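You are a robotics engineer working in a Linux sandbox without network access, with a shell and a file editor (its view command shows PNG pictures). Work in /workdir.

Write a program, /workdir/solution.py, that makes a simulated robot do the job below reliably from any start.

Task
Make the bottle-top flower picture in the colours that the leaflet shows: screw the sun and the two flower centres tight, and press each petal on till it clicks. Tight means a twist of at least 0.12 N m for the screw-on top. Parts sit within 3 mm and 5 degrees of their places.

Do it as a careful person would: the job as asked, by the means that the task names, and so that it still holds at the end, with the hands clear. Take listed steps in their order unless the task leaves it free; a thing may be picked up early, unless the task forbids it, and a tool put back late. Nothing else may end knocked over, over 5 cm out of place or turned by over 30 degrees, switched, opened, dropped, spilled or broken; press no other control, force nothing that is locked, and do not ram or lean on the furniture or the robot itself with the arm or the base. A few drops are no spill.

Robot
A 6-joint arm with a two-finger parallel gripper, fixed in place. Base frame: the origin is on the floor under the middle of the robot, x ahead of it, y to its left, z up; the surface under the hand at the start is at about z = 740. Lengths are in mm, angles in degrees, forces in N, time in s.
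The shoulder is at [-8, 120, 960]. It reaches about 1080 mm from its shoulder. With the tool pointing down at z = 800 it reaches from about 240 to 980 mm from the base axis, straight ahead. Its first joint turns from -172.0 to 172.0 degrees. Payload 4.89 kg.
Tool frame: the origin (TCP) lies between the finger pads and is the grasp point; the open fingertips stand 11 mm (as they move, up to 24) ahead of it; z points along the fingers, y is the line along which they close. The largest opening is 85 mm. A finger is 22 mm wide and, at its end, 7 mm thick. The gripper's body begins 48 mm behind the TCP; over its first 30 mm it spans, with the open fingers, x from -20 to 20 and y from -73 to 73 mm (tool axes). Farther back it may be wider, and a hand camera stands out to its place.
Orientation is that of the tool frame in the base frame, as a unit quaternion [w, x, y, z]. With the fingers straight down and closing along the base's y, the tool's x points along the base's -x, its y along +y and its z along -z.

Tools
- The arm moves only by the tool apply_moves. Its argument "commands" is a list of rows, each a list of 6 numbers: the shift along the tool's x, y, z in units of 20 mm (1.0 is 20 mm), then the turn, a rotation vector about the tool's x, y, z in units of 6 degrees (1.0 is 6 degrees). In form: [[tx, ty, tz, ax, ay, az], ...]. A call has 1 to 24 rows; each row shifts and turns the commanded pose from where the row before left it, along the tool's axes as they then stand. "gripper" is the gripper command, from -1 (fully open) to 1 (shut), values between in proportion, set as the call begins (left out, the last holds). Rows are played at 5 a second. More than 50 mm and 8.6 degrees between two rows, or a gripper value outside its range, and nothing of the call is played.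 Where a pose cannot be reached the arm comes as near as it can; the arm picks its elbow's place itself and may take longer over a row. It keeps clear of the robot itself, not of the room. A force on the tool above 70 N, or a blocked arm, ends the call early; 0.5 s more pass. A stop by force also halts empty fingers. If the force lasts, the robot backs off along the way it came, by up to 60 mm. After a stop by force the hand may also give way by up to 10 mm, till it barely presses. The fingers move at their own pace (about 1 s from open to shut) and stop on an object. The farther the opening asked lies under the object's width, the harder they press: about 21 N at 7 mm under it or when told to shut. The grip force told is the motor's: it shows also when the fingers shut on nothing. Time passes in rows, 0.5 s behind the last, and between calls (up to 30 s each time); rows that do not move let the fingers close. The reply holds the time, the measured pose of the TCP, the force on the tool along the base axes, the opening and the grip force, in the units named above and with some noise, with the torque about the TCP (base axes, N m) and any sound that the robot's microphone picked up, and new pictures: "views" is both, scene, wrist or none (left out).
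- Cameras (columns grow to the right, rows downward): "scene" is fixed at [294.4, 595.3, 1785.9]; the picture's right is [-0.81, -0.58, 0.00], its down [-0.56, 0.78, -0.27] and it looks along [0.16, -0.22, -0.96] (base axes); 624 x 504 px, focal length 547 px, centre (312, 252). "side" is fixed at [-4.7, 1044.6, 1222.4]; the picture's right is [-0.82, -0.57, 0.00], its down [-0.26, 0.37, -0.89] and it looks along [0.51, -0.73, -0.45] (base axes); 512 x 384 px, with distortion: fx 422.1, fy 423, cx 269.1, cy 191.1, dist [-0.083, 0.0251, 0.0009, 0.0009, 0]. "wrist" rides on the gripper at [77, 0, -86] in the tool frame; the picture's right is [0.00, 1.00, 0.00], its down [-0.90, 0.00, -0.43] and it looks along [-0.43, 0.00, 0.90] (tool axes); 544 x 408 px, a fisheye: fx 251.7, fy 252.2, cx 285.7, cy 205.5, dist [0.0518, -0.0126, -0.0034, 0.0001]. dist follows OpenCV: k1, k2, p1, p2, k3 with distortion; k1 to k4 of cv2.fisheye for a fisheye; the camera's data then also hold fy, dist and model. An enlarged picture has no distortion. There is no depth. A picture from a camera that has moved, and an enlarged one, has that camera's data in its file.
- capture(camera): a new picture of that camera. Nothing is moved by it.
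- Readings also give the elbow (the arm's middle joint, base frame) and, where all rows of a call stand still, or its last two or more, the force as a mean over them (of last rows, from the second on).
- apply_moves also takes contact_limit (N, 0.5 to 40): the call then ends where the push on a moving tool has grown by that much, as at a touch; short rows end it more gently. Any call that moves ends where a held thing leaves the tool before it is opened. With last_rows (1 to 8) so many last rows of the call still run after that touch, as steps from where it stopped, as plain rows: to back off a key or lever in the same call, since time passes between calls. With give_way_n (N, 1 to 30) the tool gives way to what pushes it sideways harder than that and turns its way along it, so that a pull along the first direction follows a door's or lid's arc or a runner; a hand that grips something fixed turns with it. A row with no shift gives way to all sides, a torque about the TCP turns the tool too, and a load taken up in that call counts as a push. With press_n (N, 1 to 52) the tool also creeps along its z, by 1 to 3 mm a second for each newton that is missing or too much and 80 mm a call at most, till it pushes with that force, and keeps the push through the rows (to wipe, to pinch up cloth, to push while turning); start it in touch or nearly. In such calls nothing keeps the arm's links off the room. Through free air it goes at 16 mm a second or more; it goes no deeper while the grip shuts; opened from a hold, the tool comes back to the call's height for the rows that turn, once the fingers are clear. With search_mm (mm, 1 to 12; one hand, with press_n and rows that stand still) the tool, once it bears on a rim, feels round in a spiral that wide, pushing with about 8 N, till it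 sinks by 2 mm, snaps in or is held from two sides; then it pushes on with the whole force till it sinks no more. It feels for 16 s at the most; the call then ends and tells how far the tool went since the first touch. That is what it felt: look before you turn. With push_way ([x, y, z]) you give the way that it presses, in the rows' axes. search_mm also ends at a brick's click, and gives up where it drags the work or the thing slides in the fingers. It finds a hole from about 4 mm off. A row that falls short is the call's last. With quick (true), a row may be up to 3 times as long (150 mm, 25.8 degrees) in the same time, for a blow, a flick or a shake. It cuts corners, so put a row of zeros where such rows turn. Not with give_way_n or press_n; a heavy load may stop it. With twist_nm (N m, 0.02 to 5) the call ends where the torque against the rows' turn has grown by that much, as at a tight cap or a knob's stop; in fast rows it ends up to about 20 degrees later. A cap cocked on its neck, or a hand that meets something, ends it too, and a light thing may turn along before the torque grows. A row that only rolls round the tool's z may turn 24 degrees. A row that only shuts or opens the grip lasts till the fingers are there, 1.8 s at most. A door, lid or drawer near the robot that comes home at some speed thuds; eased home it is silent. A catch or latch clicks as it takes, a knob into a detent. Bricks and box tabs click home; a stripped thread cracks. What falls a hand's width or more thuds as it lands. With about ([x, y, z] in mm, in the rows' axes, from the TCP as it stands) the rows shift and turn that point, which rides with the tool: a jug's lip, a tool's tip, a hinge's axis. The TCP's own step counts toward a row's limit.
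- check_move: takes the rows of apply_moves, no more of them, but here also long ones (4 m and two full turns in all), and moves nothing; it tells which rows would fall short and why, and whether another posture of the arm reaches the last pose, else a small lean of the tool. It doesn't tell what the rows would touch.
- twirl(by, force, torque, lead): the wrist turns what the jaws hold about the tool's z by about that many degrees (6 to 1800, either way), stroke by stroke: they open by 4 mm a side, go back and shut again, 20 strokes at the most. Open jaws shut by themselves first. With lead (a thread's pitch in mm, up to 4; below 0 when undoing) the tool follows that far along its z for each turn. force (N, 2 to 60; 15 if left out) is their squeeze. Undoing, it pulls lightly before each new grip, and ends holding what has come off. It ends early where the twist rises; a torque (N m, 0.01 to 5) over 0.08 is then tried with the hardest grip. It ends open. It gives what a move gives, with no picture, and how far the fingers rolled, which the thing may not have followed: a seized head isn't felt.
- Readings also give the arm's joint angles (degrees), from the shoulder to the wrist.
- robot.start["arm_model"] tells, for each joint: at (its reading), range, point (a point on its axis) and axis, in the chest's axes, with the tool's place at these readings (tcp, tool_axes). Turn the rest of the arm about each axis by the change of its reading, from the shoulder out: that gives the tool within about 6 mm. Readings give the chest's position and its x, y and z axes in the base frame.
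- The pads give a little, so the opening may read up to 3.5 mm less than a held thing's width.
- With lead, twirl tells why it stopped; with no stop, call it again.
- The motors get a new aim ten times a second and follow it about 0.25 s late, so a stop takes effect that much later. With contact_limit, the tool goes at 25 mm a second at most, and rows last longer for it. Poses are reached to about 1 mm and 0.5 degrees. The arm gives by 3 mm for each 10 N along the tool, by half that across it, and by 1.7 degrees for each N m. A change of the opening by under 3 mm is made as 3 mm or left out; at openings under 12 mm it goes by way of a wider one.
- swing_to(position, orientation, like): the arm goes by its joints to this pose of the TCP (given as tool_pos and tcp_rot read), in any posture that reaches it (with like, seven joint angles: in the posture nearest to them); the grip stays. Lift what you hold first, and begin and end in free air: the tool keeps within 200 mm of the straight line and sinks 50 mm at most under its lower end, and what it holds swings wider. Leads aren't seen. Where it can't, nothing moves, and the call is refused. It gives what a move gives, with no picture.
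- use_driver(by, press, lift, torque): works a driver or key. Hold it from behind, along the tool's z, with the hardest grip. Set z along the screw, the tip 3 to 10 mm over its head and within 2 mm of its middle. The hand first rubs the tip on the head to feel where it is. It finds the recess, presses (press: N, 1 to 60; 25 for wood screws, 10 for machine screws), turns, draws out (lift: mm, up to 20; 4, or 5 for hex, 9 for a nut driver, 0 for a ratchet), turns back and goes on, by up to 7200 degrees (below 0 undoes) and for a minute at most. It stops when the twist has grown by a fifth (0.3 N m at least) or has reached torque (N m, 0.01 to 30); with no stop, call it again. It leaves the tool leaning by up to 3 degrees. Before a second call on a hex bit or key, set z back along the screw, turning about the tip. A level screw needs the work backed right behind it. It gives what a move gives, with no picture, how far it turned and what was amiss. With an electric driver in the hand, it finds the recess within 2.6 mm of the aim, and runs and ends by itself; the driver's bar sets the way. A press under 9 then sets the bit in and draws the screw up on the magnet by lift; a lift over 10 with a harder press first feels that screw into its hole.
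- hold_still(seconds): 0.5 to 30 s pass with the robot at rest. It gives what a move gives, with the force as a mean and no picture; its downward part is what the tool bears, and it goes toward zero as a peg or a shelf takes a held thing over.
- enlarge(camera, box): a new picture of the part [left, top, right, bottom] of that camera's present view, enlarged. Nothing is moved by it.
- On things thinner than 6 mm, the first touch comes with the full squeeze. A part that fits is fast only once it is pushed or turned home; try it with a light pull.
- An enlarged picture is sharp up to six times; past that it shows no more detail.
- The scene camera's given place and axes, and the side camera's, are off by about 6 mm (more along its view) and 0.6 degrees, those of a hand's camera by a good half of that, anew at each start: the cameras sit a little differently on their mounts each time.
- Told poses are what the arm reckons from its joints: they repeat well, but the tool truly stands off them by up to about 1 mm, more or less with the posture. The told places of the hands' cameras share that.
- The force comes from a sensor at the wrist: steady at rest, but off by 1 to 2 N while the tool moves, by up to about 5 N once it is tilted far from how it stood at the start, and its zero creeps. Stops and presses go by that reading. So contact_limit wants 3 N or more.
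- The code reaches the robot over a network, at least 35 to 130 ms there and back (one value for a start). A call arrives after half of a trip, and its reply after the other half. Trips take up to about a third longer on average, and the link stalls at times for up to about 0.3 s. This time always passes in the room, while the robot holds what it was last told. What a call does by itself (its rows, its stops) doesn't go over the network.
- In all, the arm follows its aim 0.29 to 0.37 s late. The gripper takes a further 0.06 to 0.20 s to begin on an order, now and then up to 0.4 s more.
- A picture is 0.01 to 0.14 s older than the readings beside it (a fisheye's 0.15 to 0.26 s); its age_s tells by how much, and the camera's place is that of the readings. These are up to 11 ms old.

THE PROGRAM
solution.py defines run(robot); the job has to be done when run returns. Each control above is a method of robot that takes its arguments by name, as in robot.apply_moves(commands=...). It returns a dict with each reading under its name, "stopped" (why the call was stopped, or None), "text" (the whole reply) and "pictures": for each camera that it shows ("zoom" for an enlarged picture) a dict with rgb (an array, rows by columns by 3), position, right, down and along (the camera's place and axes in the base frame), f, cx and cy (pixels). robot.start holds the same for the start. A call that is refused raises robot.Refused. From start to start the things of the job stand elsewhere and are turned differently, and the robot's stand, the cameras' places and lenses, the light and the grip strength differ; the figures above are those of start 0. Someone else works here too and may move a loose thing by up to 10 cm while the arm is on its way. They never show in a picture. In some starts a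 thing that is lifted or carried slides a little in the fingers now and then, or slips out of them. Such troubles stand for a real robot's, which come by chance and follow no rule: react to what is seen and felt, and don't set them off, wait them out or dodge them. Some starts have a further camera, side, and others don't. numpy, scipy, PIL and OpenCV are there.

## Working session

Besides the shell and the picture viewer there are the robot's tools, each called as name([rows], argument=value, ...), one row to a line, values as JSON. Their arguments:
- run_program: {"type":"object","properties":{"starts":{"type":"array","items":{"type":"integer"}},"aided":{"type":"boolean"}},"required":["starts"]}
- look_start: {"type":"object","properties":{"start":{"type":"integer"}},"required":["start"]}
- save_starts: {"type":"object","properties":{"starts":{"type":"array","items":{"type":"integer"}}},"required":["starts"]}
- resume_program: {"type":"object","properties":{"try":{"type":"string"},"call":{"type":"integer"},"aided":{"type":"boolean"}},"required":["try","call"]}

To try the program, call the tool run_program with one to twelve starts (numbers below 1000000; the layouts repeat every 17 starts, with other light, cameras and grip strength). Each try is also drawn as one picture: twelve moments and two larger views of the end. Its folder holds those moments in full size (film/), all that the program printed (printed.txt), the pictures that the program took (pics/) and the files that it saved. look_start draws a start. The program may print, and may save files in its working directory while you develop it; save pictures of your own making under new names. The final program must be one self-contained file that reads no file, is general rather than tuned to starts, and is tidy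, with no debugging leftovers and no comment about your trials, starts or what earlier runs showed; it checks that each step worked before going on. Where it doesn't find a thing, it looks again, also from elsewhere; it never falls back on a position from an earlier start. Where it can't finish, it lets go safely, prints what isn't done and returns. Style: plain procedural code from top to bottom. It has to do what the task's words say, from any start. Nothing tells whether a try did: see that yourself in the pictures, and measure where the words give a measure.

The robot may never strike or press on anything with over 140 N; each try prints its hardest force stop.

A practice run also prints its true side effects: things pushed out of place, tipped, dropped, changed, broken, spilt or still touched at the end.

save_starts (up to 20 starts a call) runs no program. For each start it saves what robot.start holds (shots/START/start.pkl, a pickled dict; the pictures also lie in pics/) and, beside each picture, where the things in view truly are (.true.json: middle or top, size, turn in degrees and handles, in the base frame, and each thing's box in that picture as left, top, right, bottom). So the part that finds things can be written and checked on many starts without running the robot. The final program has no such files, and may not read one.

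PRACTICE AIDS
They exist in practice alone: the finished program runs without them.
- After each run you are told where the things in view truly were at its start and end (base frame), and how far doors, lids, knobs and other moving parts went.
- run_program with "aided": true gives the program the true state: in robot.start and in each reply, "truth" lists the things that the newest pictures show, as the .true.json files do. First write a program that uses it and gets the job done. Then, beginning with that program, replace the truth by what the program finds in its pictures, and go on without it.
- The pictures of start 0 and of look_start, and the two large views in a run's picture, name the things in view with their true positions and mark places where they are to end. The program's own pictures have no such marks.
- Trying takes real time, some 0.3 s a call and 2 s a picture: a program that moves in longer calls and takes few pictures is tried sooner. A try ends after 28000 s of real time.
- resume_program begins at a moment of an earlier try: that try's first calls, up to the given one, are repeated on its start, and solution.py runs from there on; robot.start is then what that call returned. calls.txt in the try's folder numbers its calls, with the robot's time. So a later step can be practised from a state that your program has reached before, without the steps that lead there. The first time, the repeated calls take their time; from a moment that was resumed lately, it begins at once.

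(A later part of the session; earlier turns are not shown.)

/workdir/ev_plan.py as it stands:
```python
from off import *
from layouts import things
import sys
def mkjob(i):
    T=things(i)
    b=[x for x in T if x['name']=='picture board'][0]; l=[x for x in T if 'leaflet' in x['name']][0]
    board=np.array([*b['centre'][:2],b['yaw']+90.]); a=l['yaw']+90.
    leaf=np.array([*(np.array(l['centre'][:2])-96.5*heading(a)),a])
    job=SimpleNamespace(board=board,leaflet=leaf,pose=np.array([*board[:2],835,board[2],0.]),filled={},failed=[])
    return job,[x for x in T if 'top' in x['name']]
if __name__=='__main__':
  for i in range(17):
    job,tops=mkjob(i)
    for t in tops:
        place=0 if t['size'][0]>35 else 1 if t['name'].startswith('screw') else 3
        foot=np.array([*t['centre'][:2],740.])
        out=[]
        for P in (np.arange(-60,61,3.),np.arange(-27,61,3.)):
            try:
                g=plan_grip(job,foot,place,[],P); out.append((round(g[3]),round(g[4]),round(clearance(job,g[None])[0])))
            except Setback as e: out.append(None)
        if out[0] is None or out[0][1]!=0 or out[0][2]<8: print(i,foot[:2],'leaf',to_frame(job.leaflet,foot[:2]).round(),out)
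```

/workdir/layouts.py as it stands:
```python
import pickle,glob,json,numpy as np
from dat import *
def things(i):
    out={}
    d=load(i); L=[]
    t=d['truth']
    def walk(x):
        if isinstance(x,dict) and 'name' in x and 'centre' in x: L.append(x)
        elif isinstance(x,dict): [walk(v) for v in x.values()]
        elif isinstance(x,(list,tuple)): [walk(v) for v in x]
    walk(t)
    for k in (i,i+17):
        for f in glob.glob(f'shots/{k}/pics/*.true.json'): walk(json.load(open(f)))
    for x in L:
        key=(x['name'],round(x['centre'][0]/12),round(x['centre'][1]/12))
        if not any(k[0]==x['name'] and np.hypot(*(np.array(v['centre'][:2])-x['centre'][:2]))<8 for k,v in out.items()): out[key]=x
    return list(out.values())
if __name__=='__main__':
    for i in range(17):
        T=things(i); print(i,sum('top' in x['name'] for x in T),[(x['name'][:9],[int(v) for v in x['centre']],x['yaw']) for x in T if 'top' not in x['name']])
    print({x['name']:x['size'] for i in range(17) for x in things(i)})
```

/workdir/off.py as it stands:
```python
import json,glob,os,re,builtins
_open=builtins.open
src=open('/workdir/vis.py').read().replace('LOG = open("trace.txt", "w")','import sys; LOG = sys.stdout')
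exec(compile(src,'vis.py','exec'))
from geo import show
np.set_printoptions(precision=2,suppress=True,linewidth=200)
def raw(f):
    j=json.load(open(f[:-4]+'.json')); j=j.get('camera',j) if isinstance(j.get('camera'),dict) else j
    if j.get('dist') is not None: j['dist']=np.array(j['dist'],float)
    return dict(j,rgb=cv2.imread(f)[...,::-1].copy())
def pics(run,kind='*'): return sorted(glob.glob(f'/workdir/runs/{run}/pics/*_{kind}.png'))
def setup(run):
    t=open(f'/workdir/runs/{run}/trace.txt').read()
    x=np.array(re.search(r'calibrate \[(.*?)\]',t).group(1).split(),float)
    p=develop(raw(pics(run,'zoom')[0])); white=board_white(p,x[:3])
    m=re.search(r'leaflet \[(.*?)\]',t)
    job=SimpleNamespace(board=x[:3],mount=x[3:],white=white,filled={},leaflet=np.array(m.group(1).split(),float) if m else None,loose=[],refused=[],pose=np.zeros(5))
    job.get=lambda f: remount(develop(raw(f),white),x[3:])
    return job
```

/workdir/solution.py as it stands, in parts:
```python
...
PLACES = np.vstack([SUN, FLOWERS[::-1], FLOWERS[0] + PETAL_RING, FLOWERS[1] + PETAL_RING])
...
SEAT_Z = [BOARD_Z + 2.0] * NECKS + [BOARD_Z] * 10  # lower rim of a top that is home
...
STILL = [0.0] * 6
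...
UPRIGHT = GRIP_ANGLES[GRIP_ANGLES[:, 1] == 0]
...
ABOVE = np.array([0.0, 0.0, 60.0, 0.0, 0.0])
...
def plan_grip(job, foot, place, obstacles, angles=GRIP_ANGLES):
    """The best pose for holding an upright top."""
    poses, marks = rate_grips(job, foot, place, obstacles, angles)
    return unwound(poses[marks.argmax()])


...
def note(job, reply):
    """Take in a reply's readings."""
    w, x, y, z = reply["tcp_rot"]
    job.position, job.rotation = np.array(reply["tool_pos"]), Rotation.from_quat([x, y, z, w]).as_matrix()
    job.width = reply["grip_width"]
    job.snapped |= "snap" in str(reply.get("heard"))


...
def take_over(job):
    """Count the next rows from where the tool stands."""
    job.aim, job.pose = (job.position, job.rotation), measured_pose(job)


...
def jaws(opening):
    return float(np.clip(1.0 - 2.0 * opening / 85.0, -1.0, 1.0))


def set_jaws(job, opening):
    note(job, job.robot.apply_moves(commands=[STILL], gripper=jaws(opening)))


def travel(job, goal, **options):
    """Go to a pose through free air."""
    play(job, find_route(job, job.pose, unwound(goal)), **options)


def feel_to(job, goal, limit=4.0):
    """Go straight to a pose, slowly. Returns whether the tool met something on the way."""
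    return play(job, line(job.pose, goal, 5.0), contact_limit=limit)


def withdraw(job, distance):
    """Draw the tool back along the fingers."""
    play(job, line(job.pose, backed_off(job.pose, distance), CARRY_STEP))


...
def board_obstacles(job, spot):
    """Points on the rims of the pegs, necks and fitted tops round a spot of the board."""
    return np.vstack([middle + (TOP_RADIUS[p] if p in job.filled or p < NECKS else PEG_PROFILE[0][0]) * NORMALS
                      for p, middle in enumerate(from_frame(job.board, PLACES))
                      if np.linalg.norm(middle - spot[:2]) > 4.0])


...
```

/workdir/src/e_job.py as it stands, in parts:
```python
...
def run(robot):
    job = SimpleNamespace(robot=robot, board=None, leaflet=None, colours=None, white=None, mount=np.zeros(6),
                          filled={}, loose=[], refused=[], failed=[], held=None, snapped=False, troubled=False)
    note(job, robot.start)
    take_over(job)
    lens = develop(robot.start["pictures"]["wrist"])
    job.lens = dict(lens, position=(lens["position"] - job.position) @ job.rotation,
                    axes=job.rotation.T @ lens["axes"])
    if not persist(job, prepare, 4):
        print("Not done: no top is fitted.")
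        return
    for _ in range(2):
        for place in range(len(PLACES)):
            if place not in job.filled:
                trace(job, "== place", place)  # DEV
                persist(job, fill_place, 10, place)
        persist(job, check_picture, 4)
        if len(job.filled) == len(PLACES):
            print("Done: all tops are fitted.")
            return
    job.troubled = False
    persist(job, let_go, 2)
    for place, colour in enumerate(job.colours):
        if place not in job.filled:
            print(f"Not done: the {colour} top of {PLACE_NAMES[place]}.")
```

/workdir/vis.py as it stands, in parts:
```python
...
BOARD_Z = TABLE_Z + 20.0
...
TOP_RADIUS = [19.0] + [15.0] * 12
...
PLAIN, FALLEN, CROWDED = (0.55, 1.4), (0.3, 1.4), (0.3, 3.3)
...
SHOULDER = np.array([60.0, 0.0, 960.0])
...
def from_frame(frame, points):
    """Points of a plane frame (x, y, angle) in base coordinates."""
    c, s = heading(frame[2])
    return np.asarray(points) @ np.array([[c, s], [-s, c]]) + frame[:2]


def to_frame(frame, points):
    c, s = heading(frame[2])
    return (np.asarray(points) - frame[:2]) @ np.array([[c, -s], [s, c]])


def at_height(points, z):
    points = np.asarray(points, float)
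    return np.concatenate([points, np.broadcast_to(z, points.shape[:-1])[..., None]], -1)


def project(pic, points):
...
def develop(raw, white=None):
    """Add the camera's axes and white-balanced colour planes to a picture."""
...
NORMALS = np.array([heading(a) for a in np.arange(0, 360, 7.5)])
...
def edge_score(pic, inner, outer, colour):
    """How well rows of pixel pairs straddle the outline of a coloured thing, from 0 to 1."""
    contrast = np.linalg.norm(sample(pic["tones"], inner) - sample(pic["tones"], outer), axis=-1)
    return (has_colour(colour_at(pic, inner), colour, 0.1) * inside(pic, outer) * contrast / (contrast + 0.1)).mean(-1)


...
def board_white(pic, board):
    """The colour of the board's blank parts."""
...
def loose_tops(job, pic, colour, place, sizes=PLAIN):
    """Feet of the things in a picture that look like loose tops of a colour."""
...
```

```bash
cd /workdir && cat > ev_white.py <<'E'
from off import *
import off
off.trace=lambda *a:None
def score_board(pic,board,colour,place):
    spots = from_frame(board, list(itertools.product(range(-130, 131, 2), range(-190, 191, 2))))
    rims = [project(pic, at_height(spots[:, None] + (TOP_RADIUS[place] + side) * NORMALS[::2], BOARD_Z + 14.0)) for side in (-3.0, 2.0)]
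    s=edge_score(pic,*rims,colour); b=s.argmax(); return s[b].round(2),to_frame(board,spots[b]).round()
from ev_plan import mkjob
# empty-board calibration close-ups give the false scores
for d in sorted(glob.glob('runs/028_start*')):
    i=int(d.split('start')[1]); job,_=mkjob(i%17)
    p=develop(raw(pics(d[5:],'zoom')[0])); w=board_white(p,job.board); p=develop(p,w)
    print(i,[ (c,*score_board(p,job.board,c,1)) for c in ('white',)],[score_board(p,job.board,c,0 if c=='orange' else 3)[0] for c in ('orange','yellow','pink','red','blue','purple')])
job,_=mkjob(79%17); p=develop(raw(pics('028_start79','zoom')[0])); w=board_white(p,job.board)
print('true',score_board(develop(raw('runs/028_start79/pics/104_zoom.png'),w),job.board,'white',1))
job.filled={0:'orange'}
for n in ('056','058','062','078','082','093','095','098','100'):
    p=develop(raw(f'runs/028_start79/pics/{n}_wrist.png'),w)
    print(n,[(to_frame(job.board,f[:2]).round(),to_frame(job.leaflet,f[:2]).round(),f[2],round(np.linalg.norm(f[:2]-SHOULDER[:2]))) for f in loose_tops(job,p,'white',1,FALLEN)])
E
python3 ev_white.py
```

```text
71 [('white', np.float32(0.72), array([  66., -126.]))] [np.float32(0.0), np.float32(0.19), np.float32(0.0), np.float32(0.11), np.float32(0.0), np.float32(0.0)]
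72 [('white', np.float32(0.72), array([  68., -128.]))] [np.float32(0.0), np.float32(0.0), np.float32(0.0), np.float32(0.11), np.float32(0.0), np.float32(0.0)]
73 [('white', np.float32(0.71), array([  70., -124.]))] [np.float32(0.0), np.float32(0.0), np.float32(0.0), np.float32(0.11), np.float32(0.07), np.float32(0.14)]
74 [('white', np.float32(0.82), array([  72., -130.]))] [np.float32(0.0), np.float32(0.0), np.float32(0.0), np.float32(0.11), np.float32(0.0), np.float32(0.0)]
75 [('white', np.float32(0.74), array([  64., -122.]))] [np.float32(0.0), np.float32(0.51), np.float32(0.0), np.float32(0.11), np.float32(0.06), np.float32(0.18)]
76 [('white', np.float32(0.77), array([  66., -126.]))] [np.float32(0.0), np.float32(0.0), np.float32(0.0), np.float32(0.11), np.float32(0.19), np.float32(0.0)]
77 [('white', np.float32(0.65), array([ 128., -140.]))] [np.float32(0.0), np.float32(0.0), np.float32(0.0), np.float32(0.15), np.float32(0.0), np.float32(0.0)]
78 [('white', np.float32(0.75), array([  74., -132.]))] [np.float32(0.0), np.float32(0.0), np.float32(0.0), np.float32(0.11), np.float32(0.11), np.float32(0.86)]
79 [('white', np.float32(0.8), array([  72., -132.]))] [np.float32(0.0), np.float32(0.0), np.float32(0.0), np.float32(0.15), np.float32(0.0), np.float32(0.0)]
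80 [('white', np.float32(0.8), array([  66., -130.]))] [np.float32(0.0), np.float32(0.19), np.float32(0.17), np.float32(0.07), np.float32(0.0), np.float32(0.0)]
81 [('white', np.float32(0.73), array([  66., -120.]))] [np.float32(0.0), np.float32(0.0), np.float32(0.0), np.float32(0.11), np.float32(0.04), np.float32(0.16)]
82 [('white', np.float32(0.7), array([  68., -124.]))] [np.float32(0.0), np.float32(0.23), np.float32(0.0), np.float32(0.07), np.float32(0.06), np.float32(0.09)]
true (np.float32(0.78), array([  24., -116.]))
056 []
058 []
062 [(array([236., 190.]), array([ 47., 203.]), np.float64(740.0), 874)]
078 [(array([267., 289.]), array([ 73., 303.]), np.float64(740.0), 909)]
082 [(array([ 108., -169.]), array([ -62., -162.]), np.float64(740.0), 832), (array([  92., -159.]), array([ -78., -153.]), np.float64(760.0), 814)]
093 []
095 [(array([ 110., -167.]), array([ -60., -161.]), np.float64(740.0), 833), (array([  94., -158.]), array([ -77., -152.]), np.float64(760.0), 815)]
098 []
100 [(array([  85., -152.]), array([ -86., -147.]), np.float64(760.0), 804)]
```

```bash
cd /workdir && cp -r src src_v6 && sed -i 's/persist(job, fill_place, 10, place)/persist(job, fill_place, 16, place)/' src/e_job.py && ./build.sh final && diff solution.py runs/028_start71/solution.py; cp solution.py final_v7.py
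```

```text
1255c1255
<                 persist(job, fill_place, 16, place)
---
>                 persist(job, fill_place, 10, place)
```

run_program(starts=[83,84,85,86,87,88,89,90,91,92,93,94])

```text
start 83: the program ran to its end; ended at 619 s after 288 calls; force stops 0; side effects: none; picture: runs/029_start83/film.png
truly, at the start (base frame, mm): screw-on top middle [842.0, 637.0, 747.0], turned 132.0 degrees; screw-on top middle [554.0, 68.0, 747.0], turned 103.0 degrees; screw-on top middle [704.0, 43.0, 747.0], turned 174.0 degrees; press-on top middle [437.0, 614.0, 746.0], turned 130.0 degrees; press-on top middle [629.0, 62.0, 746.0], turned 12.0 degrees; press-on top middle [389.0, 404.0, 746.0], turned -143.0 degrees; press-on top middle [416.0, 549.0, 746.0], turned 46.0 degrees; press-on top middle [530.0, -2.0, 746.0], turned -31.0 degrees; press-on top middle [575.0, 581.0, 746.0], turned -78.0 degrees; press-on top middle [411.0, 184.0, 746.0], turned -109.0 degrees; press-on top middle [425.0, 274.0, 746.0], turned 40.0 degrees; press-on top middle [663.0, 582.0, 746.0], turned 160.0 degrees; press-on top middle [509.0, 562.0, 746.0], turned 31.0 degrees
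truly, at the end (base frame, mm): screw-on top middle [620.0, 444.0, 770.0], turned -75.0 degrees; screw-on top middle [587.0, 309.0, 770.0], turned -48.0 degrees; screw-on top middle [666.0, 221.0, 770.0], turned 13.0 degrees; press-on top middle [586.0, 420.0, 766.0], turned 120.0 degrees; press-on top middle [633.0, 484.0, 766.0], turned 50.0 degrees; press-on top middle [662.0, 444.0, 766.0], turned -152.0 degrees; press-on top middle [586.0, 469.0, 766.0], turned 5.0 degrees; press-on top middle [632.0, 404.0, 766.0], turned -48.0 degrees; press-on top middle [553.0, 334.0, 766.0], turned -114.0 degrees; press-on top middle [599.0, 269.0, 766.0], turned -151.0 degrees; press-on top middle [629.0, 309.0, 766.0], turned 40.0 degrees; press-on top middle [553.0, 285.0, 766.0], turned 140.0 degrees; press-on top middle [600.0, 349.0, 766.0], turned 25.0 degrees; picture board middle [599.0, 349.0, 757.0], turned -90.0 degrees; flower picture leaflet middle [832.0, 351.0, 873.0], turned -91.0 degrees
The leaflet shows: orange, white, yellow, purple, pink, purple, purple, pink, red, blue, red, red, blue
Done: all tops are fitted.

start 84: the program ran to its end; ended at 628 s after 312 calls; force stops 0; side effects: none; picture: runs/029_start84/film.png
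truly, at the start (base frame, mm): screw-on top middle [765.0, 336.0, 747.0], turned 125.0 degrees; screw-on top middle [672.0, -295.0, 747.0], turned 141.0 degrees; screw-on top middle [992.0, -288.0, 747.0], turned 52.0 degrees; press-on top middle [906.0, 266.0, 746.0], turned 19.0 degrees; press-on top middle [984.0, -395.0, 746.0], turned -67.0 degrees; press-on top middle [437.0, 53.0, 746.0], turned -123.0 degrees; press-on top middle [584.0, 139.0, 746.0], turned 57.0 degrees; press-on top middle [570.0, -319.0, 746.0], turned -177.0 degrees; press-on top middle [857.0, 178.0, 746.0], turned -170.0 degrees; press-on top middle [833.0, -311.0, 746.0], turned 22.0 degrees; press-on top middle [846.0, -409.0, 746.0], turned -34.0 degrees; press-on top middle [665.0, 189.0, 746.0], turned -17.0 degrees; press-on top middle [754.0, 175.0, 746.0], turned -123.0 degrees; spindle gear middle [678.0, 360.0, 769.0], turned -90.0 degrees; crank gear middle [698.0, 570.0, 765.0], turned -90.0 degrees; double gear middle [733.0, 450.0, 755.0], turned -90.0 degrees
truly, at the end (base frame, mm): screw-on top middle [768.0, 45.0, 770.0], turned -49.0 degrees; screw-on top middle [736.0, -90.0, 770.0], turned -11.0 degrees; screw-on top middle [816.0, -178.0, 770.0], turned -131.0 degrees; press-on top middle [734.0, 70.0, 766.0], turned 4.0 degrees; press-on top middle [781.0, 5.0, 766.0], turned -64.0 degrees; press-on top middle [734.0, 21.0, 766.0], turned -114.0 degrees; press-on top middle [810.0, 45.0, 766.0], turned 51.0 degrees; press-on top middle [781.0, 85.0, 766.0], turned -100.0 degrees; press-on top middle [778.0, -90.0, 766.0], turned 169.0 degrees; press-on top middle [749.0, -130.0, 766.0], turned 21.0 degrees; press-on top middle [702.0, -65.0, 766.0],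 turned -15.0 degrees; press-on top middle [702.0, -114.0, 766.0], turned -24.0 degrees; press-on top middle [749.0, -50.0, 766.0], turned -93.0 degrees; picture board middle [748.0, -50.0, 757.0], turned -90.0 degrees; flower picture leaflet middle [1010.0, -15.0, 873.0], turned -93.0 degrees
The leaflet shows: orange, white, yellow, purple, pink, purple, purple, pink, red, blue, red, red, blue
Setback: the red top has been moved
Setback: no red top lies where one seemed to be
Done: all tops are fitted.

start 85: the program ran to its end; ended at 612 s after 302 calls; force stops 0; side effects: none; picture: runs/029_start85/film.png
truly, at the start (base frame, mm): screw-on top middle [426.0, 464.0, 747.0], turned -129.0 degrees; screw-on top middle [679.0, 110.0, 747.0], turned -82.0 degrees; screw-on top middle [601.0, -73.0, 747.0], turned -69.0 degrees; press-on top middle [706.0, 591.0, 746.0], turned -96.0 degrees; press-on top middle [533.0, 126.0, 746.0], turned 108.0 degrees; press-on top middle [654.0, 637.0, 746.0], turned -175.0 degrees; press-on top middle [393.0, 550.0, 746.0], turned -69.0 degrees; press-on top middle [625.0, 78.0, 746.0], turned -167.0 degrees; press-on top middle [759.0, 636.0, 746.0], turned 19.0 degrees; press-on top middle [407.0, 184.0, 746.0], turned 14.0 degrees; press-on top middle [475.0, 63.0, 746.0], turned -1.0 degrees; press-on top middle [329.0, 681.0, 746.0], turned -138.0 degrees; press-on top middle [405.0, 661.0, 746.0], turned 83.0 degrees; picture board middle [598.0, 350.0, 757.0], turned -90.0 degrees; flower picture leaflet middle [849.0, 368.0, 873.0], turned -87.0 degrees
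truly, at the end (base frame, mm): screw-on top middle [617.0, 440.0, 770.0], turned 69.0 degrees; screw-on top middle [578.0, 306.0, 770.0], turned 76.0 degrees; screw-on top middle [653.0, 214.0, 770.0], turned 142.0 degrees; press-on top middle [659.0, 437.0, 766.0], turned -73.0 degrees; press-on top middle [632.0, 479.0, 766.0], turned 138.0 degrees; press-on top middle [582.0, 417.0, 766.0], turned -175.0 degrees; press-on top middle [584.0, 466.0, 766.0], turned -113.0 degrees; press-on top middle [628.0, 399.0, 766.0], turned 163.0 degrees; press-on top middle [620.0, 304.0, 766.0], turned 1.0 degrees; press-on top middle [593.0, 346.0, 766.0], turned 35.0 degrees; press-on top middle [543.0, 283.0, 766.0], turned 24.0 degrees; press-on top middle [545.0, 333.0, 766.0], turned 165.0 degrees; press-on top middle [589.0, 266.0, 766.0], turned 98.0 degrees; picture board middle [592.0, 346.0, 757.0], turned -93.0 degrees; flower picture leaflet middle [849.0, 368.0, 873.0], turned -87.0 degrees
The leaflet shows: orange, white, yellow, purple, pink, purple, purple, pink, red, blue, red, red, blue
Setback: the red top has been moved
Setback: no red top lies where one seemed to be
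Setback: no red top lies where one seemed to be
Done: all tops are fitted.

start 86: the program ran to its end; ended at 576 s after 277 calls; force stops 0; side effects: none; picture: runs/029_start86/film.png
truly, at the start (base frame, mm): screw-on top middle [638.0, 517.0, 747.0], turned -101.0 degrees; screw-on top middle [503.0, 93.0, 747.0], turned -1.0 degrees; screw-on top middle [848.0, 52.0, 747.0], turned 93.0 degrees; press-on top middle [540.0, 188.0, 746.0], turned 87.0 degrees; press-on top middle [633.0, -79.0, 746.0], turned -165.0 degrees; press-on top middle [749.0, 509.0, 746.0], turned 72.0 degrees; press-on top middle [714.0, 572.0, 746.0], turned -118.0 degrees; press-on top middle [792.0, -42.0, 746.0], turned -120.0 degrees; press-on top middle [484.0, 442.0, 746.0], turned -161.0 degrees; press-on top middle [476.0, -54.0, 746.0], turned -140.0 degrees; press-on top middle [907.0, -43.0, 746.0], turned 34.0 degrees; press-on top middle [521.0, 322.0, 746.0], turned 115.0 degrees; press-on top middle [807.0, 462.0, 746.0], turned -60.0 degrees; picture board middle [698.0, 250.0, 757.0], turned -90.0 degrees
truly, at the end (base frame, mm): screw-on top middle [718.0, 346.0, 770.0], turned 68.0 degrees; screw-on top middle [685.0, 211.0, 770.0], turned -157.0 degrees; screw-on top middle [765.0, 123.0, 770.0], turned -78.0 degrees; press-on top middle [760.0, 346.0, 766.0], turned 96.0 degrees; press-on top middle [731.0, 306.0, 766.0], turned -177.0 degrees; press-on top middle [684.0, 322.0, 766.0], turned 58.0 degrees; press-on top middle [684.0, 371.0, 766.0], turned -127.0 degrees; press-on top middle [731.0, 386.0, 766.0], turned -75.0 degrees; press-on top middle [651.0, 236.0, 766.0], turned 170.0 degrees; press-on top middle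 [698.0, 171.0, 766.0], turned -149.0 degrees; press-on top middle [651.0, 187.0, 766.0], turned 49.0 degrees; press-on top middle [727.0, 211.0, 766.0], turned 101.0 degrees; press-on top middle [698.0, 251.0, 766.0], turned -47.0 degrees; picture board middle [697.0, 251.0, 757.0], turned -90.0 degrees; flower picture leaflet middle [971.0, 309.0, 873.0], turned -92.0 degrees
The leaflet shows: orange, white, yellow, purple, pink, purple, purple, pink, red, blue, red, red, blue
Setback: the purple top has been moved
Done: all tops are fitted.

start 87: the program ran to its end; ended at 635 s after 298 calls; force stops 0; side effects: none; picture: runs/029_start87/film.png
truly, at the start (base frame, mm): screw-on top middle [707.0, 638.0, 747.0], turned 1.0 degrees; screw-on top middle [493.0, 313.0, 747.0], turned 139.0 degrees; screw-on top middle [512.0, -11.0, 747.0], turned 96.0 degrees; press-on top middle [471.0, 601.0, 746.0], turned -103.0 degrees; press-on top middle [776.0, -45.0, 746.0], turned 178.0 degrees; press-on top middle [780.0, 667.0, 746.0], turned -144.0 degrees; press-on top middle [524.0, 399.0, 746.0], turned -148.0 degrees; press-on top middle [737.0, 51.0, 746.0], turned -131.0 degrees; press-on top middle [807.0, 599.0, 746.0], turned -161.0 degrees; press-on top middle [900.0, 40.0, 746.0], turned 5.0 degrees; press-on top middle [596.0, 38.0, 746.0], turned -50.0 degrees; press-on top middle [632.0, 615.0, 746.0], turned -65.0 degrees; press-on top middle [538.0, 453.0, 746.0], turned -103.0 degrees; picture board middle [698.0, 350.0, 757.0], turned -90.0 degrees
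truly, at the end (base frame, mm): screw-on top middle [718.0, 444.0, 770.0], turned 150.0 degrees; screw-on top middle [686.0, 309.0, 770.0], turned -35.0 degrees; screw-on top middle [766.0, 221.0, 770.0], turned -54.0 degrees; press-on top middle [684.0, 420.0, 766.0], turned -109.0 degrees; press-on top middle [731.0, 404.0, 766.0], turned 159.0 degrees; press-on top middle [684.0, 469.0, 766.0], turned 178.0 degrees; press-on top middle [760.0, 444.0, 766.0], turned -152.0 degrees; press-on top middle [731.0, 484.0, 766.0], turned -92.0 degrees; press-on top middle [728.0, 309.0, 766.0], turned 176.0 degrees; press-on top middle [699.0, 269.0, 766.0], turned -22.0 degrees; press-on top middle [652.0, 285.0, 766.0], turned -29.0 degrees; press-on top middle [652.0, 334.0, 766.0], turned -98.0 degrees; press-on top middle [699.0, 349.0, 766.0], turned -101.0 degrees; picture board middle [698.0, 349.0, 757.0], turned -90.0 degrees; flower picture leaflet middle [979.0, 345.0, 873.0], turned -91.0 degrees
The leaflet shows: orange, white, yellow, purple, pink, purple, purple, pink, red, blue, red, red, blue
Done: all tops are fitted.

start 88: the program ran to its end; ended at 586 s after 288 calls; force stops 0; side effects: none; picture: runs/029_start88/film.png
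truly, at the start (base frame, mm): screw-on top middle [438.0, 347.0, 747.0], turned -91.0 degrees; screw-on top middle [742.0, 93.0, 747.0], turned -179.0 degrees; screw-on top middle [864.0, 42.0, 747.0], turned 147.0 degrees; press-on top middle [662.0, 714.0, 746.0], turned 149.0 degrees; press-on top middle [693.0, -3.0, 746.0], turned -58.0 degrees; press-on top middle [588.0, 717.0, 746.0], turned 35.0 degrees; press-on top middle [419.0, 509.0, 746.0], turned -94.0 degrees; press-on top middle [390.0, 208.0, 746.0], turned -131.0 degrees; press-on top middle [384.0, 385.0, 746.0], turned -78.0 degrees; press-on top middle [580.0, 110.0, 746.0], turned 50.0 degrees; press-on top middle [547.0, 49.0, 746.0], turned -100.0 degrees; press-on top middle [583.0, 578.0, 746.0], turned -157.0 degrees; press-on top middle [455.0, 632.0, 746.0], turned -125.0 degrees; picture board middle [598.0, 350.0, 757.0], turned -90.0 degrees
truly, at the end (base frame, mm): screw-on top middle [618.0, 444.0, 770.0], turned 86.0 degrees; screw-on top middle [587.0, 309.0, 770.0], turned -18.0 degrees; screw-on top middle [667.0, 221.0, 770.0], turned 3.0 degrees; press-on top middle [584.0, 419.0, 766.0], turned 143.0 degrees; press-on top middle [631.0, 404.0, 766.0], turned -78.0 degrees; press-on top middle [584.0, 469.0, 766.0], turned -7.0 degrees; press-on top middle [660.0, 444.0, 766.0], turned -109.0 degrees; press-on top middle [631.0, 484.0, 766.0], turned -110.0 degrees; press-on top middle [629.0, 309.0, 766.0], turned -105.0 degrees; press-on top middle [600.0, 349.0, 766.0], turned 86.0 degrees; press-on top middle [553.0, 284.0, 766.0], turned -89.0 degrees; press-on top middle [553.0, 333.0, 766.0], turned 170.0 degrees; press-on top middle [600.0, 269.0, 766.0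], turned -104.0 degrees; picture board middle [599.0, 349.0, 757.0], turned -90.0 degrees; flower picture leaflet middle [852.0, 344.0, 873.0], turned -91.0 degrees
The leaflet shows: orange, white, yellow, purple, pink, purple, purple, pink, red, blue, red, red, blue
Done: all tops are fitted.

start 89: the program ran to its end; ended at 607 s after 290 calls; force stops 0; side effects: none; picture: runs/029_start89/film.png
truly, at the start (base frame, mm): screw-on top middle [488.0, 637.0, 747.0], turned -21.0 degrees; screw-on top middle [875.0, 52.0, 747.0], turned 96.0 degrees; screw-on top middle [683.0, 97.0, 747.0], turned 9.0 degrees; press-on top middle [428.0, 437.0, 746.0], turned 112.0 degrees; press-on top middle [585.0, 21.0, 746.0], turned 91.0 degrees; press-on top middle [728.0, 608.0, 746.0], turned -176.0 degrees; press-on top middle [496.0, 570.0, 746.0], turned 49.0 degrees; press-on top middle [605.0, 81.0, 746.0], turned -20.0 degrees; press-on top middle [570.0, 578.0, 746.0], turned 166.0 degrees; press-on top middle [698.0, -68.0, 746.0], turned 13.0 degrees; press-on top middle [721.0, 14.0, 746.0], turned 121.0 degrees; press-on top middle [600.0, 641.0, 746.0], turned 32.0 degrees; press-on top middle [888.0, 609.0, 746.0], turned -22.0 degrees; picture board middle [648.0, 350.0, 757.0], turned -90.0 degrees
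truly, at the end (base frame, mm): screw-on top middle [668.0, 445.0, 770.0], turned 139.0 degrees; screw-on top middle [634.0, 310.0, 770.0], turned -83.0 degrees; screw-on top middle [713.0, 221.0, 770.0], turned -155.0 degrees; press-on top middle [710.0, 444.0, 766.0], turned 100.0 degrees; press-on top middle [681.0, 404.0, 766.0], turned 69.0 degrees; press-on top middle [634.0, 420.0, 766.0], turned -170.0 degrees; press-on top middle [635.0, 470.0, 766.0], turned 10.0 degrees; press-on top middle [682.0, 484.0, 766.0], turned 20.0 degrees; press-on top middle [676.0, 309.0, 766.0], turned 142.0 degrees; press-on top middle [648.0, 350.0, 766.0], turned 64.0 degrees; press-on top middle [600.0, 286.0, 766.0], turned 144.0 degrees; press-on top middle [601.0, 335.0, 766.0], turned -5.0 degrees; press-on top middle [647.0, 270.0, 766.0], turned 10.0 degrees; picture board middle [647.0, 350.0, 757.0], turned -91.0 degrees; flower picture leaflet middle [912.0, 345.0, 873.0], turned -86.0 degrees
The leaflet shows: orange, white, yellow, purple, pink, purple, purple, pink, red, blue, red, red, blue
Done: all tops are fitted.

start 90: the program ran to its end; ended at 586 s after 270 calls; force stops 0; side effects: none; picture: runs/029_start90/film.png
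truly, at the start (base frame, mm): screw-on top middle [719.0, 567.0, 747.0], turned -135.0 degrees; screw-on top middle [536.0, 85.0, 747.0], turned -38.0 degrees; screw-on top middle [894.0, 23.0, 747.0], turned -70.0 degrees; press-on top middle [484.0, 299.0, 746.0], turned 64.0 degrees; press-on top middle [730.0, -9.0, 746.0], turned 130.0 degrees; press-on top middle [431.0, 297.0, 746.0], turned -94.0 degrees; press-on top middle [473.0, 358.0, 746.0], turned -17.0 degrees; press-on top middle [667.0, 15.0, 746.0], turned 117.0 degrees; press-on top middle [612.0, 538.0, 746.0], turned 27.0 degrees; press-on top middle [691.0, 88.0, 746.0], turned 7.0 degrees; press-on top middle [475.0, 87.0, 746.0], turned -104.0 degrees; press-on top middle [390.0, 460.0, 746.0], turned 21.0 degrees; press-on top middle [534.0, 603.0, 746.0], turned 68.0 degrees
truly, at the end (base frame, mm): screw-on top middle [669.0, 395.0, 770.0], turned 37.0 degrees; screw-on top middle [634.0, 260.0, 770.0], turned -132.0 degrees; screw-on top middle [712.0, 170.0, 770.0], turned 70.0 degrees; press-on top middle [711.0, 394.0, 766.0], turned 67.0 degrees; press-on top middle [681.0, 354.0, 766.0], turned 108.0 degrees; press-on top middle [635.0, 371.0, 766.0], turned -103.0 degrees; press-on top middle [636.0, 420.0, 766.0], turned -42.0 degrees; press-on top middle [683.0, 434.0, 766.0], turned 162.0 degrees; press-on top middle [676.0, 259.0, 766.0], turned 6.0 degrees; press-on top middle [648.0, 300.0, 766.0], turned 43.0 degrees; press-on top middle [601.0, 286.0, 766.0], turned -95.0 degrees; press-on top middle [599.0, 237.0, 766.0], turned -6.0 degrees; press-on top middle [646.0, 220.0, 766.0], turned 94.0 degrees; picture board middle [647.0, 300.0, 757.0], turned -91.0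 degrees; flower picture leaflet middle [917.0, 300.0, 873.0], turned -90.0 degrees
The leaflet shows: orange, white, yellow, purple, pink, purple, purple, pink, red, blue, red, red, blue
Done: all tops are fitted.

start 91: the program ran to its end; ended at 562 s after 268 calls; force stops 0; side effects: none; picture: runs/029_start91/film.png
truly, at the start (base frame, mm): screw-on top middle [644.0, 594.0, 747.0], turned -170.0 degrees; screw-on top middle [716.0, -12.0, 747.0], turned 7.0 degrees; screw-on top middle [414.0, 157.0, 747.0], turned 2.0 degrees; press-on top middle [793.0, 513.0, 746.0], turned -39.0 degrees; press-on top middle [740.0, -64.0, 746.0], turned -113.0 degrees; press-on top middle [500.0, 586.0, 746.0], turned 147.0 degrees; press-on top middle [532.0, 506.0, 746.0], turned -49.0 degrees; press-on top middle [563.0, -21.0, 746.0], turned 46.0 degrees; press-on top middle [428.0, 421.0, 746.0], turned 2.0 degrees; press-on top middle [646.0, -43.0, 746.0], turned -162.0 degrees; press-on top middle [452.0, -106.0, 746.0], turned -45.0 degrees; press-on top middle [322.0, 520.0, 746.0], turned 50.0 degrees; press-on top middle [375.0, 273.0, 746.0], turned -96.0 degrees; picture board middle [598.0, 250.0, 757.0], turned -90.0 degrees
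truly, at the end (base frame, mm): screw-on top middle [618.0, 345.0, 770.0], turned -3.0 degrees; screw-on top middle [583.0, 211.0, 770.0], turned -173.0 degrees; screw-on top middle [661.0, 121.0, 770.0], turned -172.0 degrees; press-on top middle [584.0, 370.0, 766.0], turned -108.0 degrees; press-on top middle [630.0, 305.0, 766.0], turned -131.0 degrees; press-on top middle [583.0, 321.0, 766.0], turned 142.0 degrees; press-on top middle [660.0, 344.0, 766.0], turned -67.0 degrees; press-on top middle [631.0, 385.0, 766.0], turned 97.0 degrees; press-on top middle [625.0, 210.0, 766.0], turned -22.0 degrees; press-on top middle [595.0, 171.0, 766.0], turned -177.0 degrees; press-on top middle [549.0, 187.0, 766.0], turned -6.0 degrees; press-on top middle [550.0, 236.0, 766.0], turned 5.0 degrees; press-on top middle [597.0, 250.0, 766.0], turned -12.0 degrees; picture board middle [596.0, 251.0, 757.0], turned -91.0 degrees; flower picture leaflet middle [850.0, 248.0, 873.0], turned -91.0 degrees
The leaflet shows: orange, white, yellow, purple, pink, purple, purple, pink, red, blue, red, red, blue
Done: all tops are fitted.

start 92: the program ran to its end; ended at 649 s after 305 calls; force stops 0; side effects: none; picture: runs/029_start92/film.png
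truly, at the start (base frame, mm): screw-on top middle [755.0, 508.0, 747.0], turned 109.0 degrees; screw-on top middle [306.0, 179.0, 747.0], turned 30.0 degrees; screw-on top middle [754.0, -78.0, 747.0], turned -122.0 degrees; press-on top middle [560.0, 616.0, 746.0], turned -170.0 degrees; press-on top middle [568.0, 66.0, 746.0], turned -133.0 degrees; press-on top middle [612.0, 700.0, 746.0], turned -7.0 degrees; press-on top middle [678.0, 535.0, 746.0], turned -95.0 degrees; press-on top middle [623.0, -10.0, 746.0], turned 172.0 degrees; press-on top middle [790.0, 656.0, 746.0], turned -83.0 degrees; press-on top middle [639.0, 80.0, 746.0], turned -155.0 degrees; press-on top middle [515.0, -105.0, 746.0], turned -159.0 degrees; press-on top middle [480.0, 527.0, 746.0], turned -17.0 degrees; press-on top middle [625.0, 539.0, 746.0], turned 155.0 degrees; picture board middle [598.0, 300.0, 757.0], turned -90.0 degrees; flower picture leaflet middle [850.0, 246.0, 873.0], turned -98.0 degrees
truly, at the end (base frame, mm): screw-on top middle [617.0, 395.0, 770.0], turned -56.0 degrees; screw-on top middle [583.0, 261.0, 770.0], turned -146.0 degrees; screw-on top middle [661.0, 172.0, 770.0], turned 85.0 degrees; press-on top middle [584.0, 421.0, 766.0], turned 151.0 degrees; press-on top middle [631.0, 435.0, 766.0], turned -94.0 degrees; press-on top middle [583.0, 371.0, 766.0], turned -13.0 degrees; press-on top middle [659.0, 395.0, 766.0], turned -101.0 degrees; press-on top middle [630.0, 355.0, 766.0], turned 156.0 degrees; press-on top middle [549.0, 286.0, 766.0], turned -125.0 degrees; press-on top middle [597.0, 301.0, 766.0], turned -116.0 degrees; press-on top middle [548.0, 237.0, 766.0], turned -117.0 degrees; press-on top middle [625.0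, 260.0, 767.0], turned -44.0 degrees; press-on top middle [595.0, 221.0, 767.0], turned 90.0 degrees; picture board middle [596.0, 301.0, 757.0], turned -91.0 degrees; flower picture leaflet middle [850.0, 245.0, 873.0], turned -98.0 degrees
The leaflet shows: orange, white, yellow, purple, pink, purple, purple, pink, red, blue, red, red, blue
Setback: no white top lies where one seemed to be
Setback: the white top has been moved
Done: all tops are fitted.

start 93: the program ran to its end; ended at 590 s after 289 calls; force stops 0; side effects: none; picture: runs/029_start93/film.png
truly, at the start (base frame, mm): screw-on top middle [599.0, 709.0, 747.0], turned 0.0 degrees; screw-on top middle [444.0, 133.0, 747.0], turned -162.0 degrees; screw-on top middle [671.0, 120.0, 747.0], turned 100.0 degrees; press-on top middle [512.0, 712.0, 746.0], turned -114.0 degrees; press-on top middle [399.0, 318.0, 746.0], turned 99.0 degrees; press-on top middle [809.0, 708.0, 746.0], turned -61.0 degrees; press-on top middle [426.0, 591.0, 746.0], turned 20.0 degrees; press-on top middle [698.0, 184.0, 746.0], turned -11.0 degrees; press-on top middle [369.0, 591.0, 746.0], turned -175.0 degrees; press-on top middle [509.0, 179.0, 746.0], turned 78.0 degrees; press-on top middle [607.0, 92.0, 746.0], turned -119.0 degrees; press-on top middle [426.0, 399.0, 746.0], turned -165.0 degrees; press-on top middle [434.0, 511.0, 746.0], turned 94.0 degrees; picture board middle [598.0, 400.0, 757.0], turned -90.0 degrees
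truly, at the end (base frame, mm): screw-on top middle [621.0, 496.0, 770.0], turned -163.0 degrees; screw-on top middle [585.0, 362.0, 770.0], turned 45.0 degrees; screw-on top middle [663.0, 272.0, 770.0], turned -78.0 degrees; press-on top middle [587.0, 521.0, 766.0], turned -160.0 degrees; press-on top middle [635.0, 536.0, 766.0], turned 106.0 degrees; press-on top middle [586.0, 472.0, 766.0], turned 28.0 degrees; press-on top middle [663.0, 495.0, 766.0], turned 5.0 degrees; press-on top middle [633.0, 456.0, 766.0], turned 49.0 degrees; press-on top middle [552.0, 387.0, 766.0], turned 138.0 degrees; press-on top middle [597.0, 322.0, 766.0], turned 39.0 degrees; press-on top middle [551.0, 338.0, 766.0], turned -104.0 degrees; press-on top middle [627.0, 361.0, 766.0], turned -178.0 degrees; press-on top middle [599.0, 401.0, 766.0], turned 85.0 degrees; picture board middle [598.0, 401.0, 757.0], turned -91.0 degrees; flower picture leaflet middle [877.0, 349.0, 873.0], turned -91.0 degrees
The leaflet shows: orange, white, yellow, purple, pink, purple, purple, pink, red, blue, red, red, blue
Setback: the orange top has been moved
Done: all tops are fitted.

start 94: the program ran to its end; ended at 627 s after 288 calls; force stops 0; side effects: none; picture: runs/029_start94/film.png
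truly, at the start (base frame, mm): screw-on top middle [650.0, 527.0, 747.0], turned 3.0 degrees; screw-on top middle [509.0, -69.0, 747.0], turned 57.0 degrees; screw-on top middle [414.0, -80.0, 747.0], turned 55.0 degrees; press-on top middle [794.0, 462.0, 746.0], turned 101.0 degrees; press-on top middle [529.0, -5.0, 746.0], turned 73.0 degrees; press-on top middle [356.0, 513.0, 746.0], turned -50.0 degrees; press-on top middle [474.0, 496.0, 746.0], turned 125.0 degrees; press-on top middle [576.0, -73.0, 746.0], turned 122.0 degrees; press-on top middle [444.0, 212.0, 746.0], turned -11.0 degrees; press-on top middle [726.0, -67.0, 746.0], turned 42.0 degrees; press-on top middle [809.0, -50.0, 746.0], turned 18.0 degrees; press-on top middle [448.0, 423.0, 746.0], turned 118.0 degrees; press-on top middle [546.0, 545.0, 746.0], turned -111.0 degrees; picture board middle [598.0, 250.0, 757.0], turned -90.0 degrees
truly, at the end (base frame, mm): screw-on top middle [617.0, 346.0, 770.0], turned 173.0 degrees; screw-on top middle [584.0, 211.0, 770.0], turned -112.0 degrees; screw-on top middle [663.0, 122.0, 770.0], turned -90.0 degrees; press-on top middle [583.0, 322.0, 766.0], turned 86.0 degrees; press-on top middle [631.0, 386.0, 766.0], turned 120.0 degrees; press-on top middle [583.0, 371.0, 766.0], turned -92.0 degrees; press-on top middle [659.0, 345.0, 766.0], turned 107.0 degrees; press-on top middle [630.0, 306.0, 766.0], turned 110.0 degrees; press-on top middle [626.0, 211.0, 766.0], turned -11.0 degrees; press-on top middle [596.0, 171.0, 766.0], turned 27.0 degrees; press-on top middle [549.0, 187.0, 766.0], turned 81.0 degrees; press-on top middle [550.0, 236.0, 766.0], turned 88.0 degrees; press-on top middle [597.0, 251.0, 766.0], turned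 -113.0 degrees; picture board middle [596.0, 251.0, 757.0], turned -91.0 degrees; flower picture leaflet middle [828.0, 215.0, 873.0], turned -88.0 degrees
The leaflet shows: orange, white, yellow, purple, pink, purple, purple, pink, red, blue, red, red, blue
Setback: no white top lies where one seemed to be
Done: all tops are fitted.
```

```bash
cd /workdir && python3 - <<'E'
import glob,cv2,numpy as np
ims=[]
for d in sorted(glob.glob('runs/029_start*')):
    f=sorted(glob.glob(d+'/pics/*_zoom.png'),key=lambda f:int(f.split('/')[-1].split('_')[0]))[-1]
    im=cv2.imread(f); h,w=im.shape[:2]; im=cv2.resize(im[int(h*.15):int(h*.9)],(360,270),interpolation=cv2.INTER_AREA)[::-1,::-1].copy()
    cv2.putText(im,d[-2:],(3,18),0,0.7,(0,255,255),2); ims.append(im)
z=sorted(glob.glob('runs/029_start92/pics/*_zoom.png'))[4]
lf=cv2.resize(cv2.imread(z),(810,810),interpolation=cv2.INTER_AREA)[::-1,::-1]
top=np.vstack([np.hstack(ims[i:i+3]) for i in range(0,12,3)])
side=np.zeros((1080,540,3),np.uint8); side[:540]=cv2.resize(lf,(540,540),interpolation=cv2.INTER_AREA)
cv2.imwrite('my/ends029.png',np.hstack([top,side]))
E
tail -2 runs/029_start92/calls.txt
cmp solution.py final_v7.py && cat final_v7.py > solution.py && cat >> solution.py <<'E'


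def run(robot):
    job = SimpleNamespace(robot=robot, board=np.array([596.0, 301.0, -1.0]), leaflet=np.array([754.4, 258.4, -8.0]),
                          colours=["x"] * 13, filled={p: "x" for p in range(13)}, failed=[], held=None, snapped=False)
    note(job, robot.apply_moves(commands=[STILL]))
    take_over(job)
    tops = [t for t in robot.capture(camera="wrist")["truth"] if "top" in t["name"]]
    print("heights", sorted(t["centre"][2] for t in tops))
    def grip(place):
        spot = from_frame(job.board, PLACES[place])
        t = min(tops, key=lambda t: np.linalg.norm(np.array(t["centre"][:2]) - spot))
        foot = np.array([*t["centre"][:2], SEAT_Z[place] + 1.0])
        pose = plan_grip(job, foot, place, board_obstacles(job, foot), UPRIGHT)
        travel(job, pose + ABOVE, gripper=jaws(2 * (TOP_RADIUS[place] + 2.5)))
        feel_to(job, pose)
        set_jaws(job, 0.0)
        return t, robot.hold_still(seconds=1)
    def leave(place):
        set_jaws(job, 2 * (TOP_RADIUS[place] + 2.5)); take_over(job); withdraw(job, 60.0)
    for place in (8, 12):
        t, r0 = grip(place)
        r = robot.apply_moves(commands=[[0, 0, -0.05, 0, 0, 0]] * 8, contact_limit=3.5); note(job, r)
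        r1 = robot.hold_still(seconds=1)
        print("petal", t["centre"], "width", r0["grip_width"], "rose", round(r1["tool_pos"][2] - r0["tool_pos"][2], 1), "pull", round(r1["force"][2] - r0["force"][2], 1), str(r["stopped"])[:50])
        leave(place)
    for place in (0, 1, 2):
        t, r0 = grip(place)
        out = []
        for k in range(6):
            r = robot.apply_moves(commands=[[0, 0, 0, 0, 0, 0.1], STILL, STILL]); note(job, r)
            out.append(round(r["torque"][2] - r0["torque"][2], 2))
            if abs(out[-1]) > 0.16: break
        leave(place)
        now = min([u for u in robot.capture(camera="wrist")["truth"] if "top" in u["name"]], key=lambda u: np.linalg.norm(np.array(u["centre"]) - t["centre"]))
        print("screw", t["centre"], "twist per 0.6 deg", out, "yaw", t.get("yaw"), "->", now.get("yaw"))
E
```

```text
304 648.6 s capture
305 648.9 s enlarge
```

View /workdir/my/ends029.png

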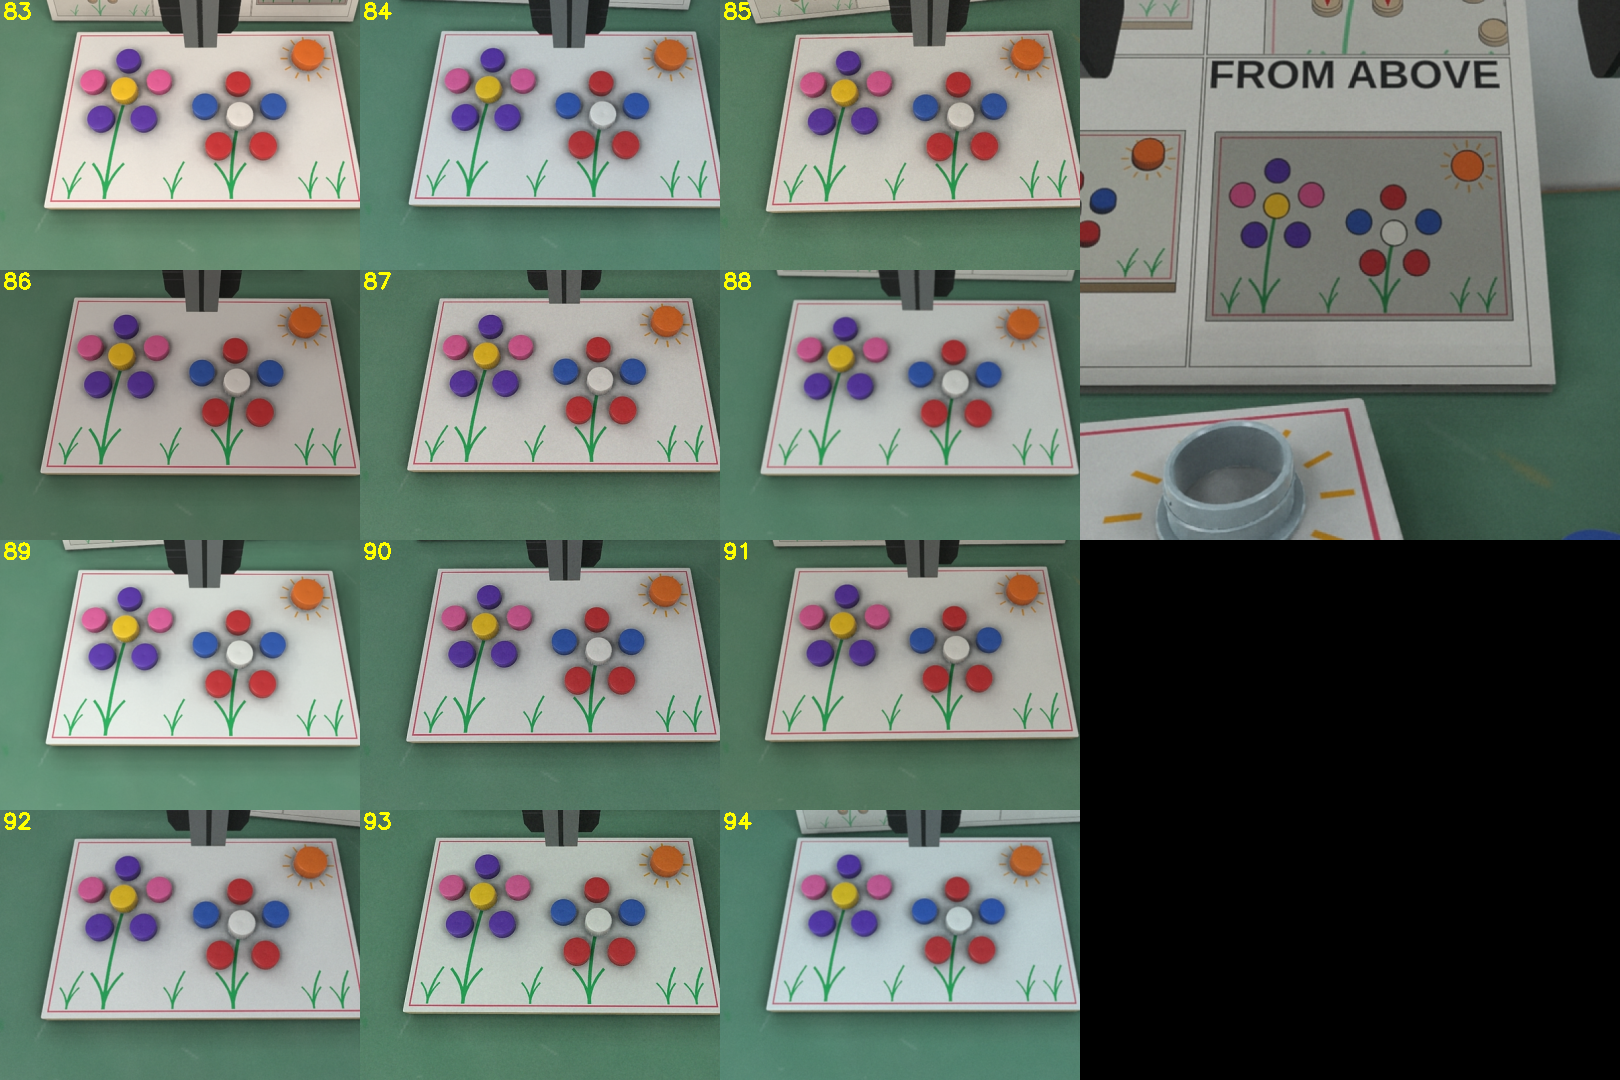

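resume_program(try="029_start92", call=305, aided=true)

```text
start 92: the program ran to its end; ended at 725 s after 47 calls; force stops 0; side effects: none; picture: runs/030_start92/film.png
truly, at the start (base frame, mm): screw-on top middle [755.0, 508.0, 747.0], turned 109.0 degrees; screw-on top middle [306.0, 179.0, 747.0], turned 30.0 degrees; screw-on top middle [754.0, -78.0, 747.0], turned -122.0 degrees; press-on top middle [560.0, 616.0, 746.0], turned -170.0 degrees; press-on top middle [568.0, 66.0, 746.0], turned -133.0 degrees; press-on top middle [612.0, 700.0, 746.0], turned -7.0 degrees; press-on top middle [678.0, 535.0, 746.0], turned -95.0 degrees; press-on top middle [623.0, -10.0, 746.0], turned 172.0 degrees; press-on top middle [790.0, 656.0, 746.0], turned -83.0 degrees; press-on top middle [639.0, 80.0, 746.0], turned -155.0 degrees; press-on top middle [515.0, -105.0, 746.0], turned -159.0 degrees; press-on top middle [480.0, 527.0, 746.0], turned -17.0 degrees; press-on top middle [625.0, 539.0, 746.0], turned 155.0 degrees; picture board middle [598.0, 300.0, 757.0], turned -90.0 degrees; flower picture leaflet middle [850.0, 246.0, 873.0], turned -98.0 degrees
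truly, at the end (base frame, mm): screw-on top middle [617.0, 396.0, 770.0], turned -56.0 degrees; screw-on top middle [583.0, 261.0, 770.0], turned -148.0 degrees; screw-on top middle [661.0, 172.0, 770.0], turned 84.0 degrees; press-on top middle [584.0, 421.0, 766.0], turned 151.0 degrees; press-on top middle [631.0, 435.0, 766.0], turned -94.0 degrees; press-on top middle [583.0, 371.0, 766.0], turned -13.0 degrees; press-on top middle [659.0, 395.0, 766.0], turned -101.0 degrees; press-on top middle [629.0, 355.0, 766.0], turned 156.0 degrees; press-on top middle [549.0, 286.0, 766.0], turned -124.0 degrees; press-on top middle [596.0, 301.0, 766.0], turned -116.0 degrees; press-on top middle [548.0, 237.0, 766.0], turned -117.0 degrees; press-on top middle [625.0, 260.0, 767.0], turned -44.0 degrees; press-on top middle [595.0, 221.0, 767.0], turned 90.0 degrees; picture board middle [595.0, 301.0, 757.0], turned -91.0 degrees; flower picture leaflet middle [850.0, 245.0, 873.0], turned -98.0 degrees; spindle gear middle [528.0, 710.0, 769.0], turned -90.0 degrees
heights [766.0, 766.0, 766.0, 766.0, 766.0, 766.0, 766.0, 766.0, 767.0, 767.0, 770.0, 770.0, 770.0]
petal [625.0, 260.0, 767.0] width 29.9 rose 0.0 pull -0.3 stopped in row 3: the force on the tool changed by
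petal [595.0, 221.0, 767.0] width 29.9 rose -0.3 pull -0.4 stopped in row 4: the force on the tool changed by
screw [661.0, 172.0, 770.0] twist per 0.6 deg [0.21] yaw 85.0 -> 84.0
screw [583.0, 261.0, 770.0] twist per 0.6 deg [0.04, 0.14, 0.13, 0.16, 0.16, 0.17] yaw -146.0 -> -148.0
screw [617.0, 395.0, 770.0] twist per 0.6 deg [0.21] yaw -56.0 -> -56.0
```

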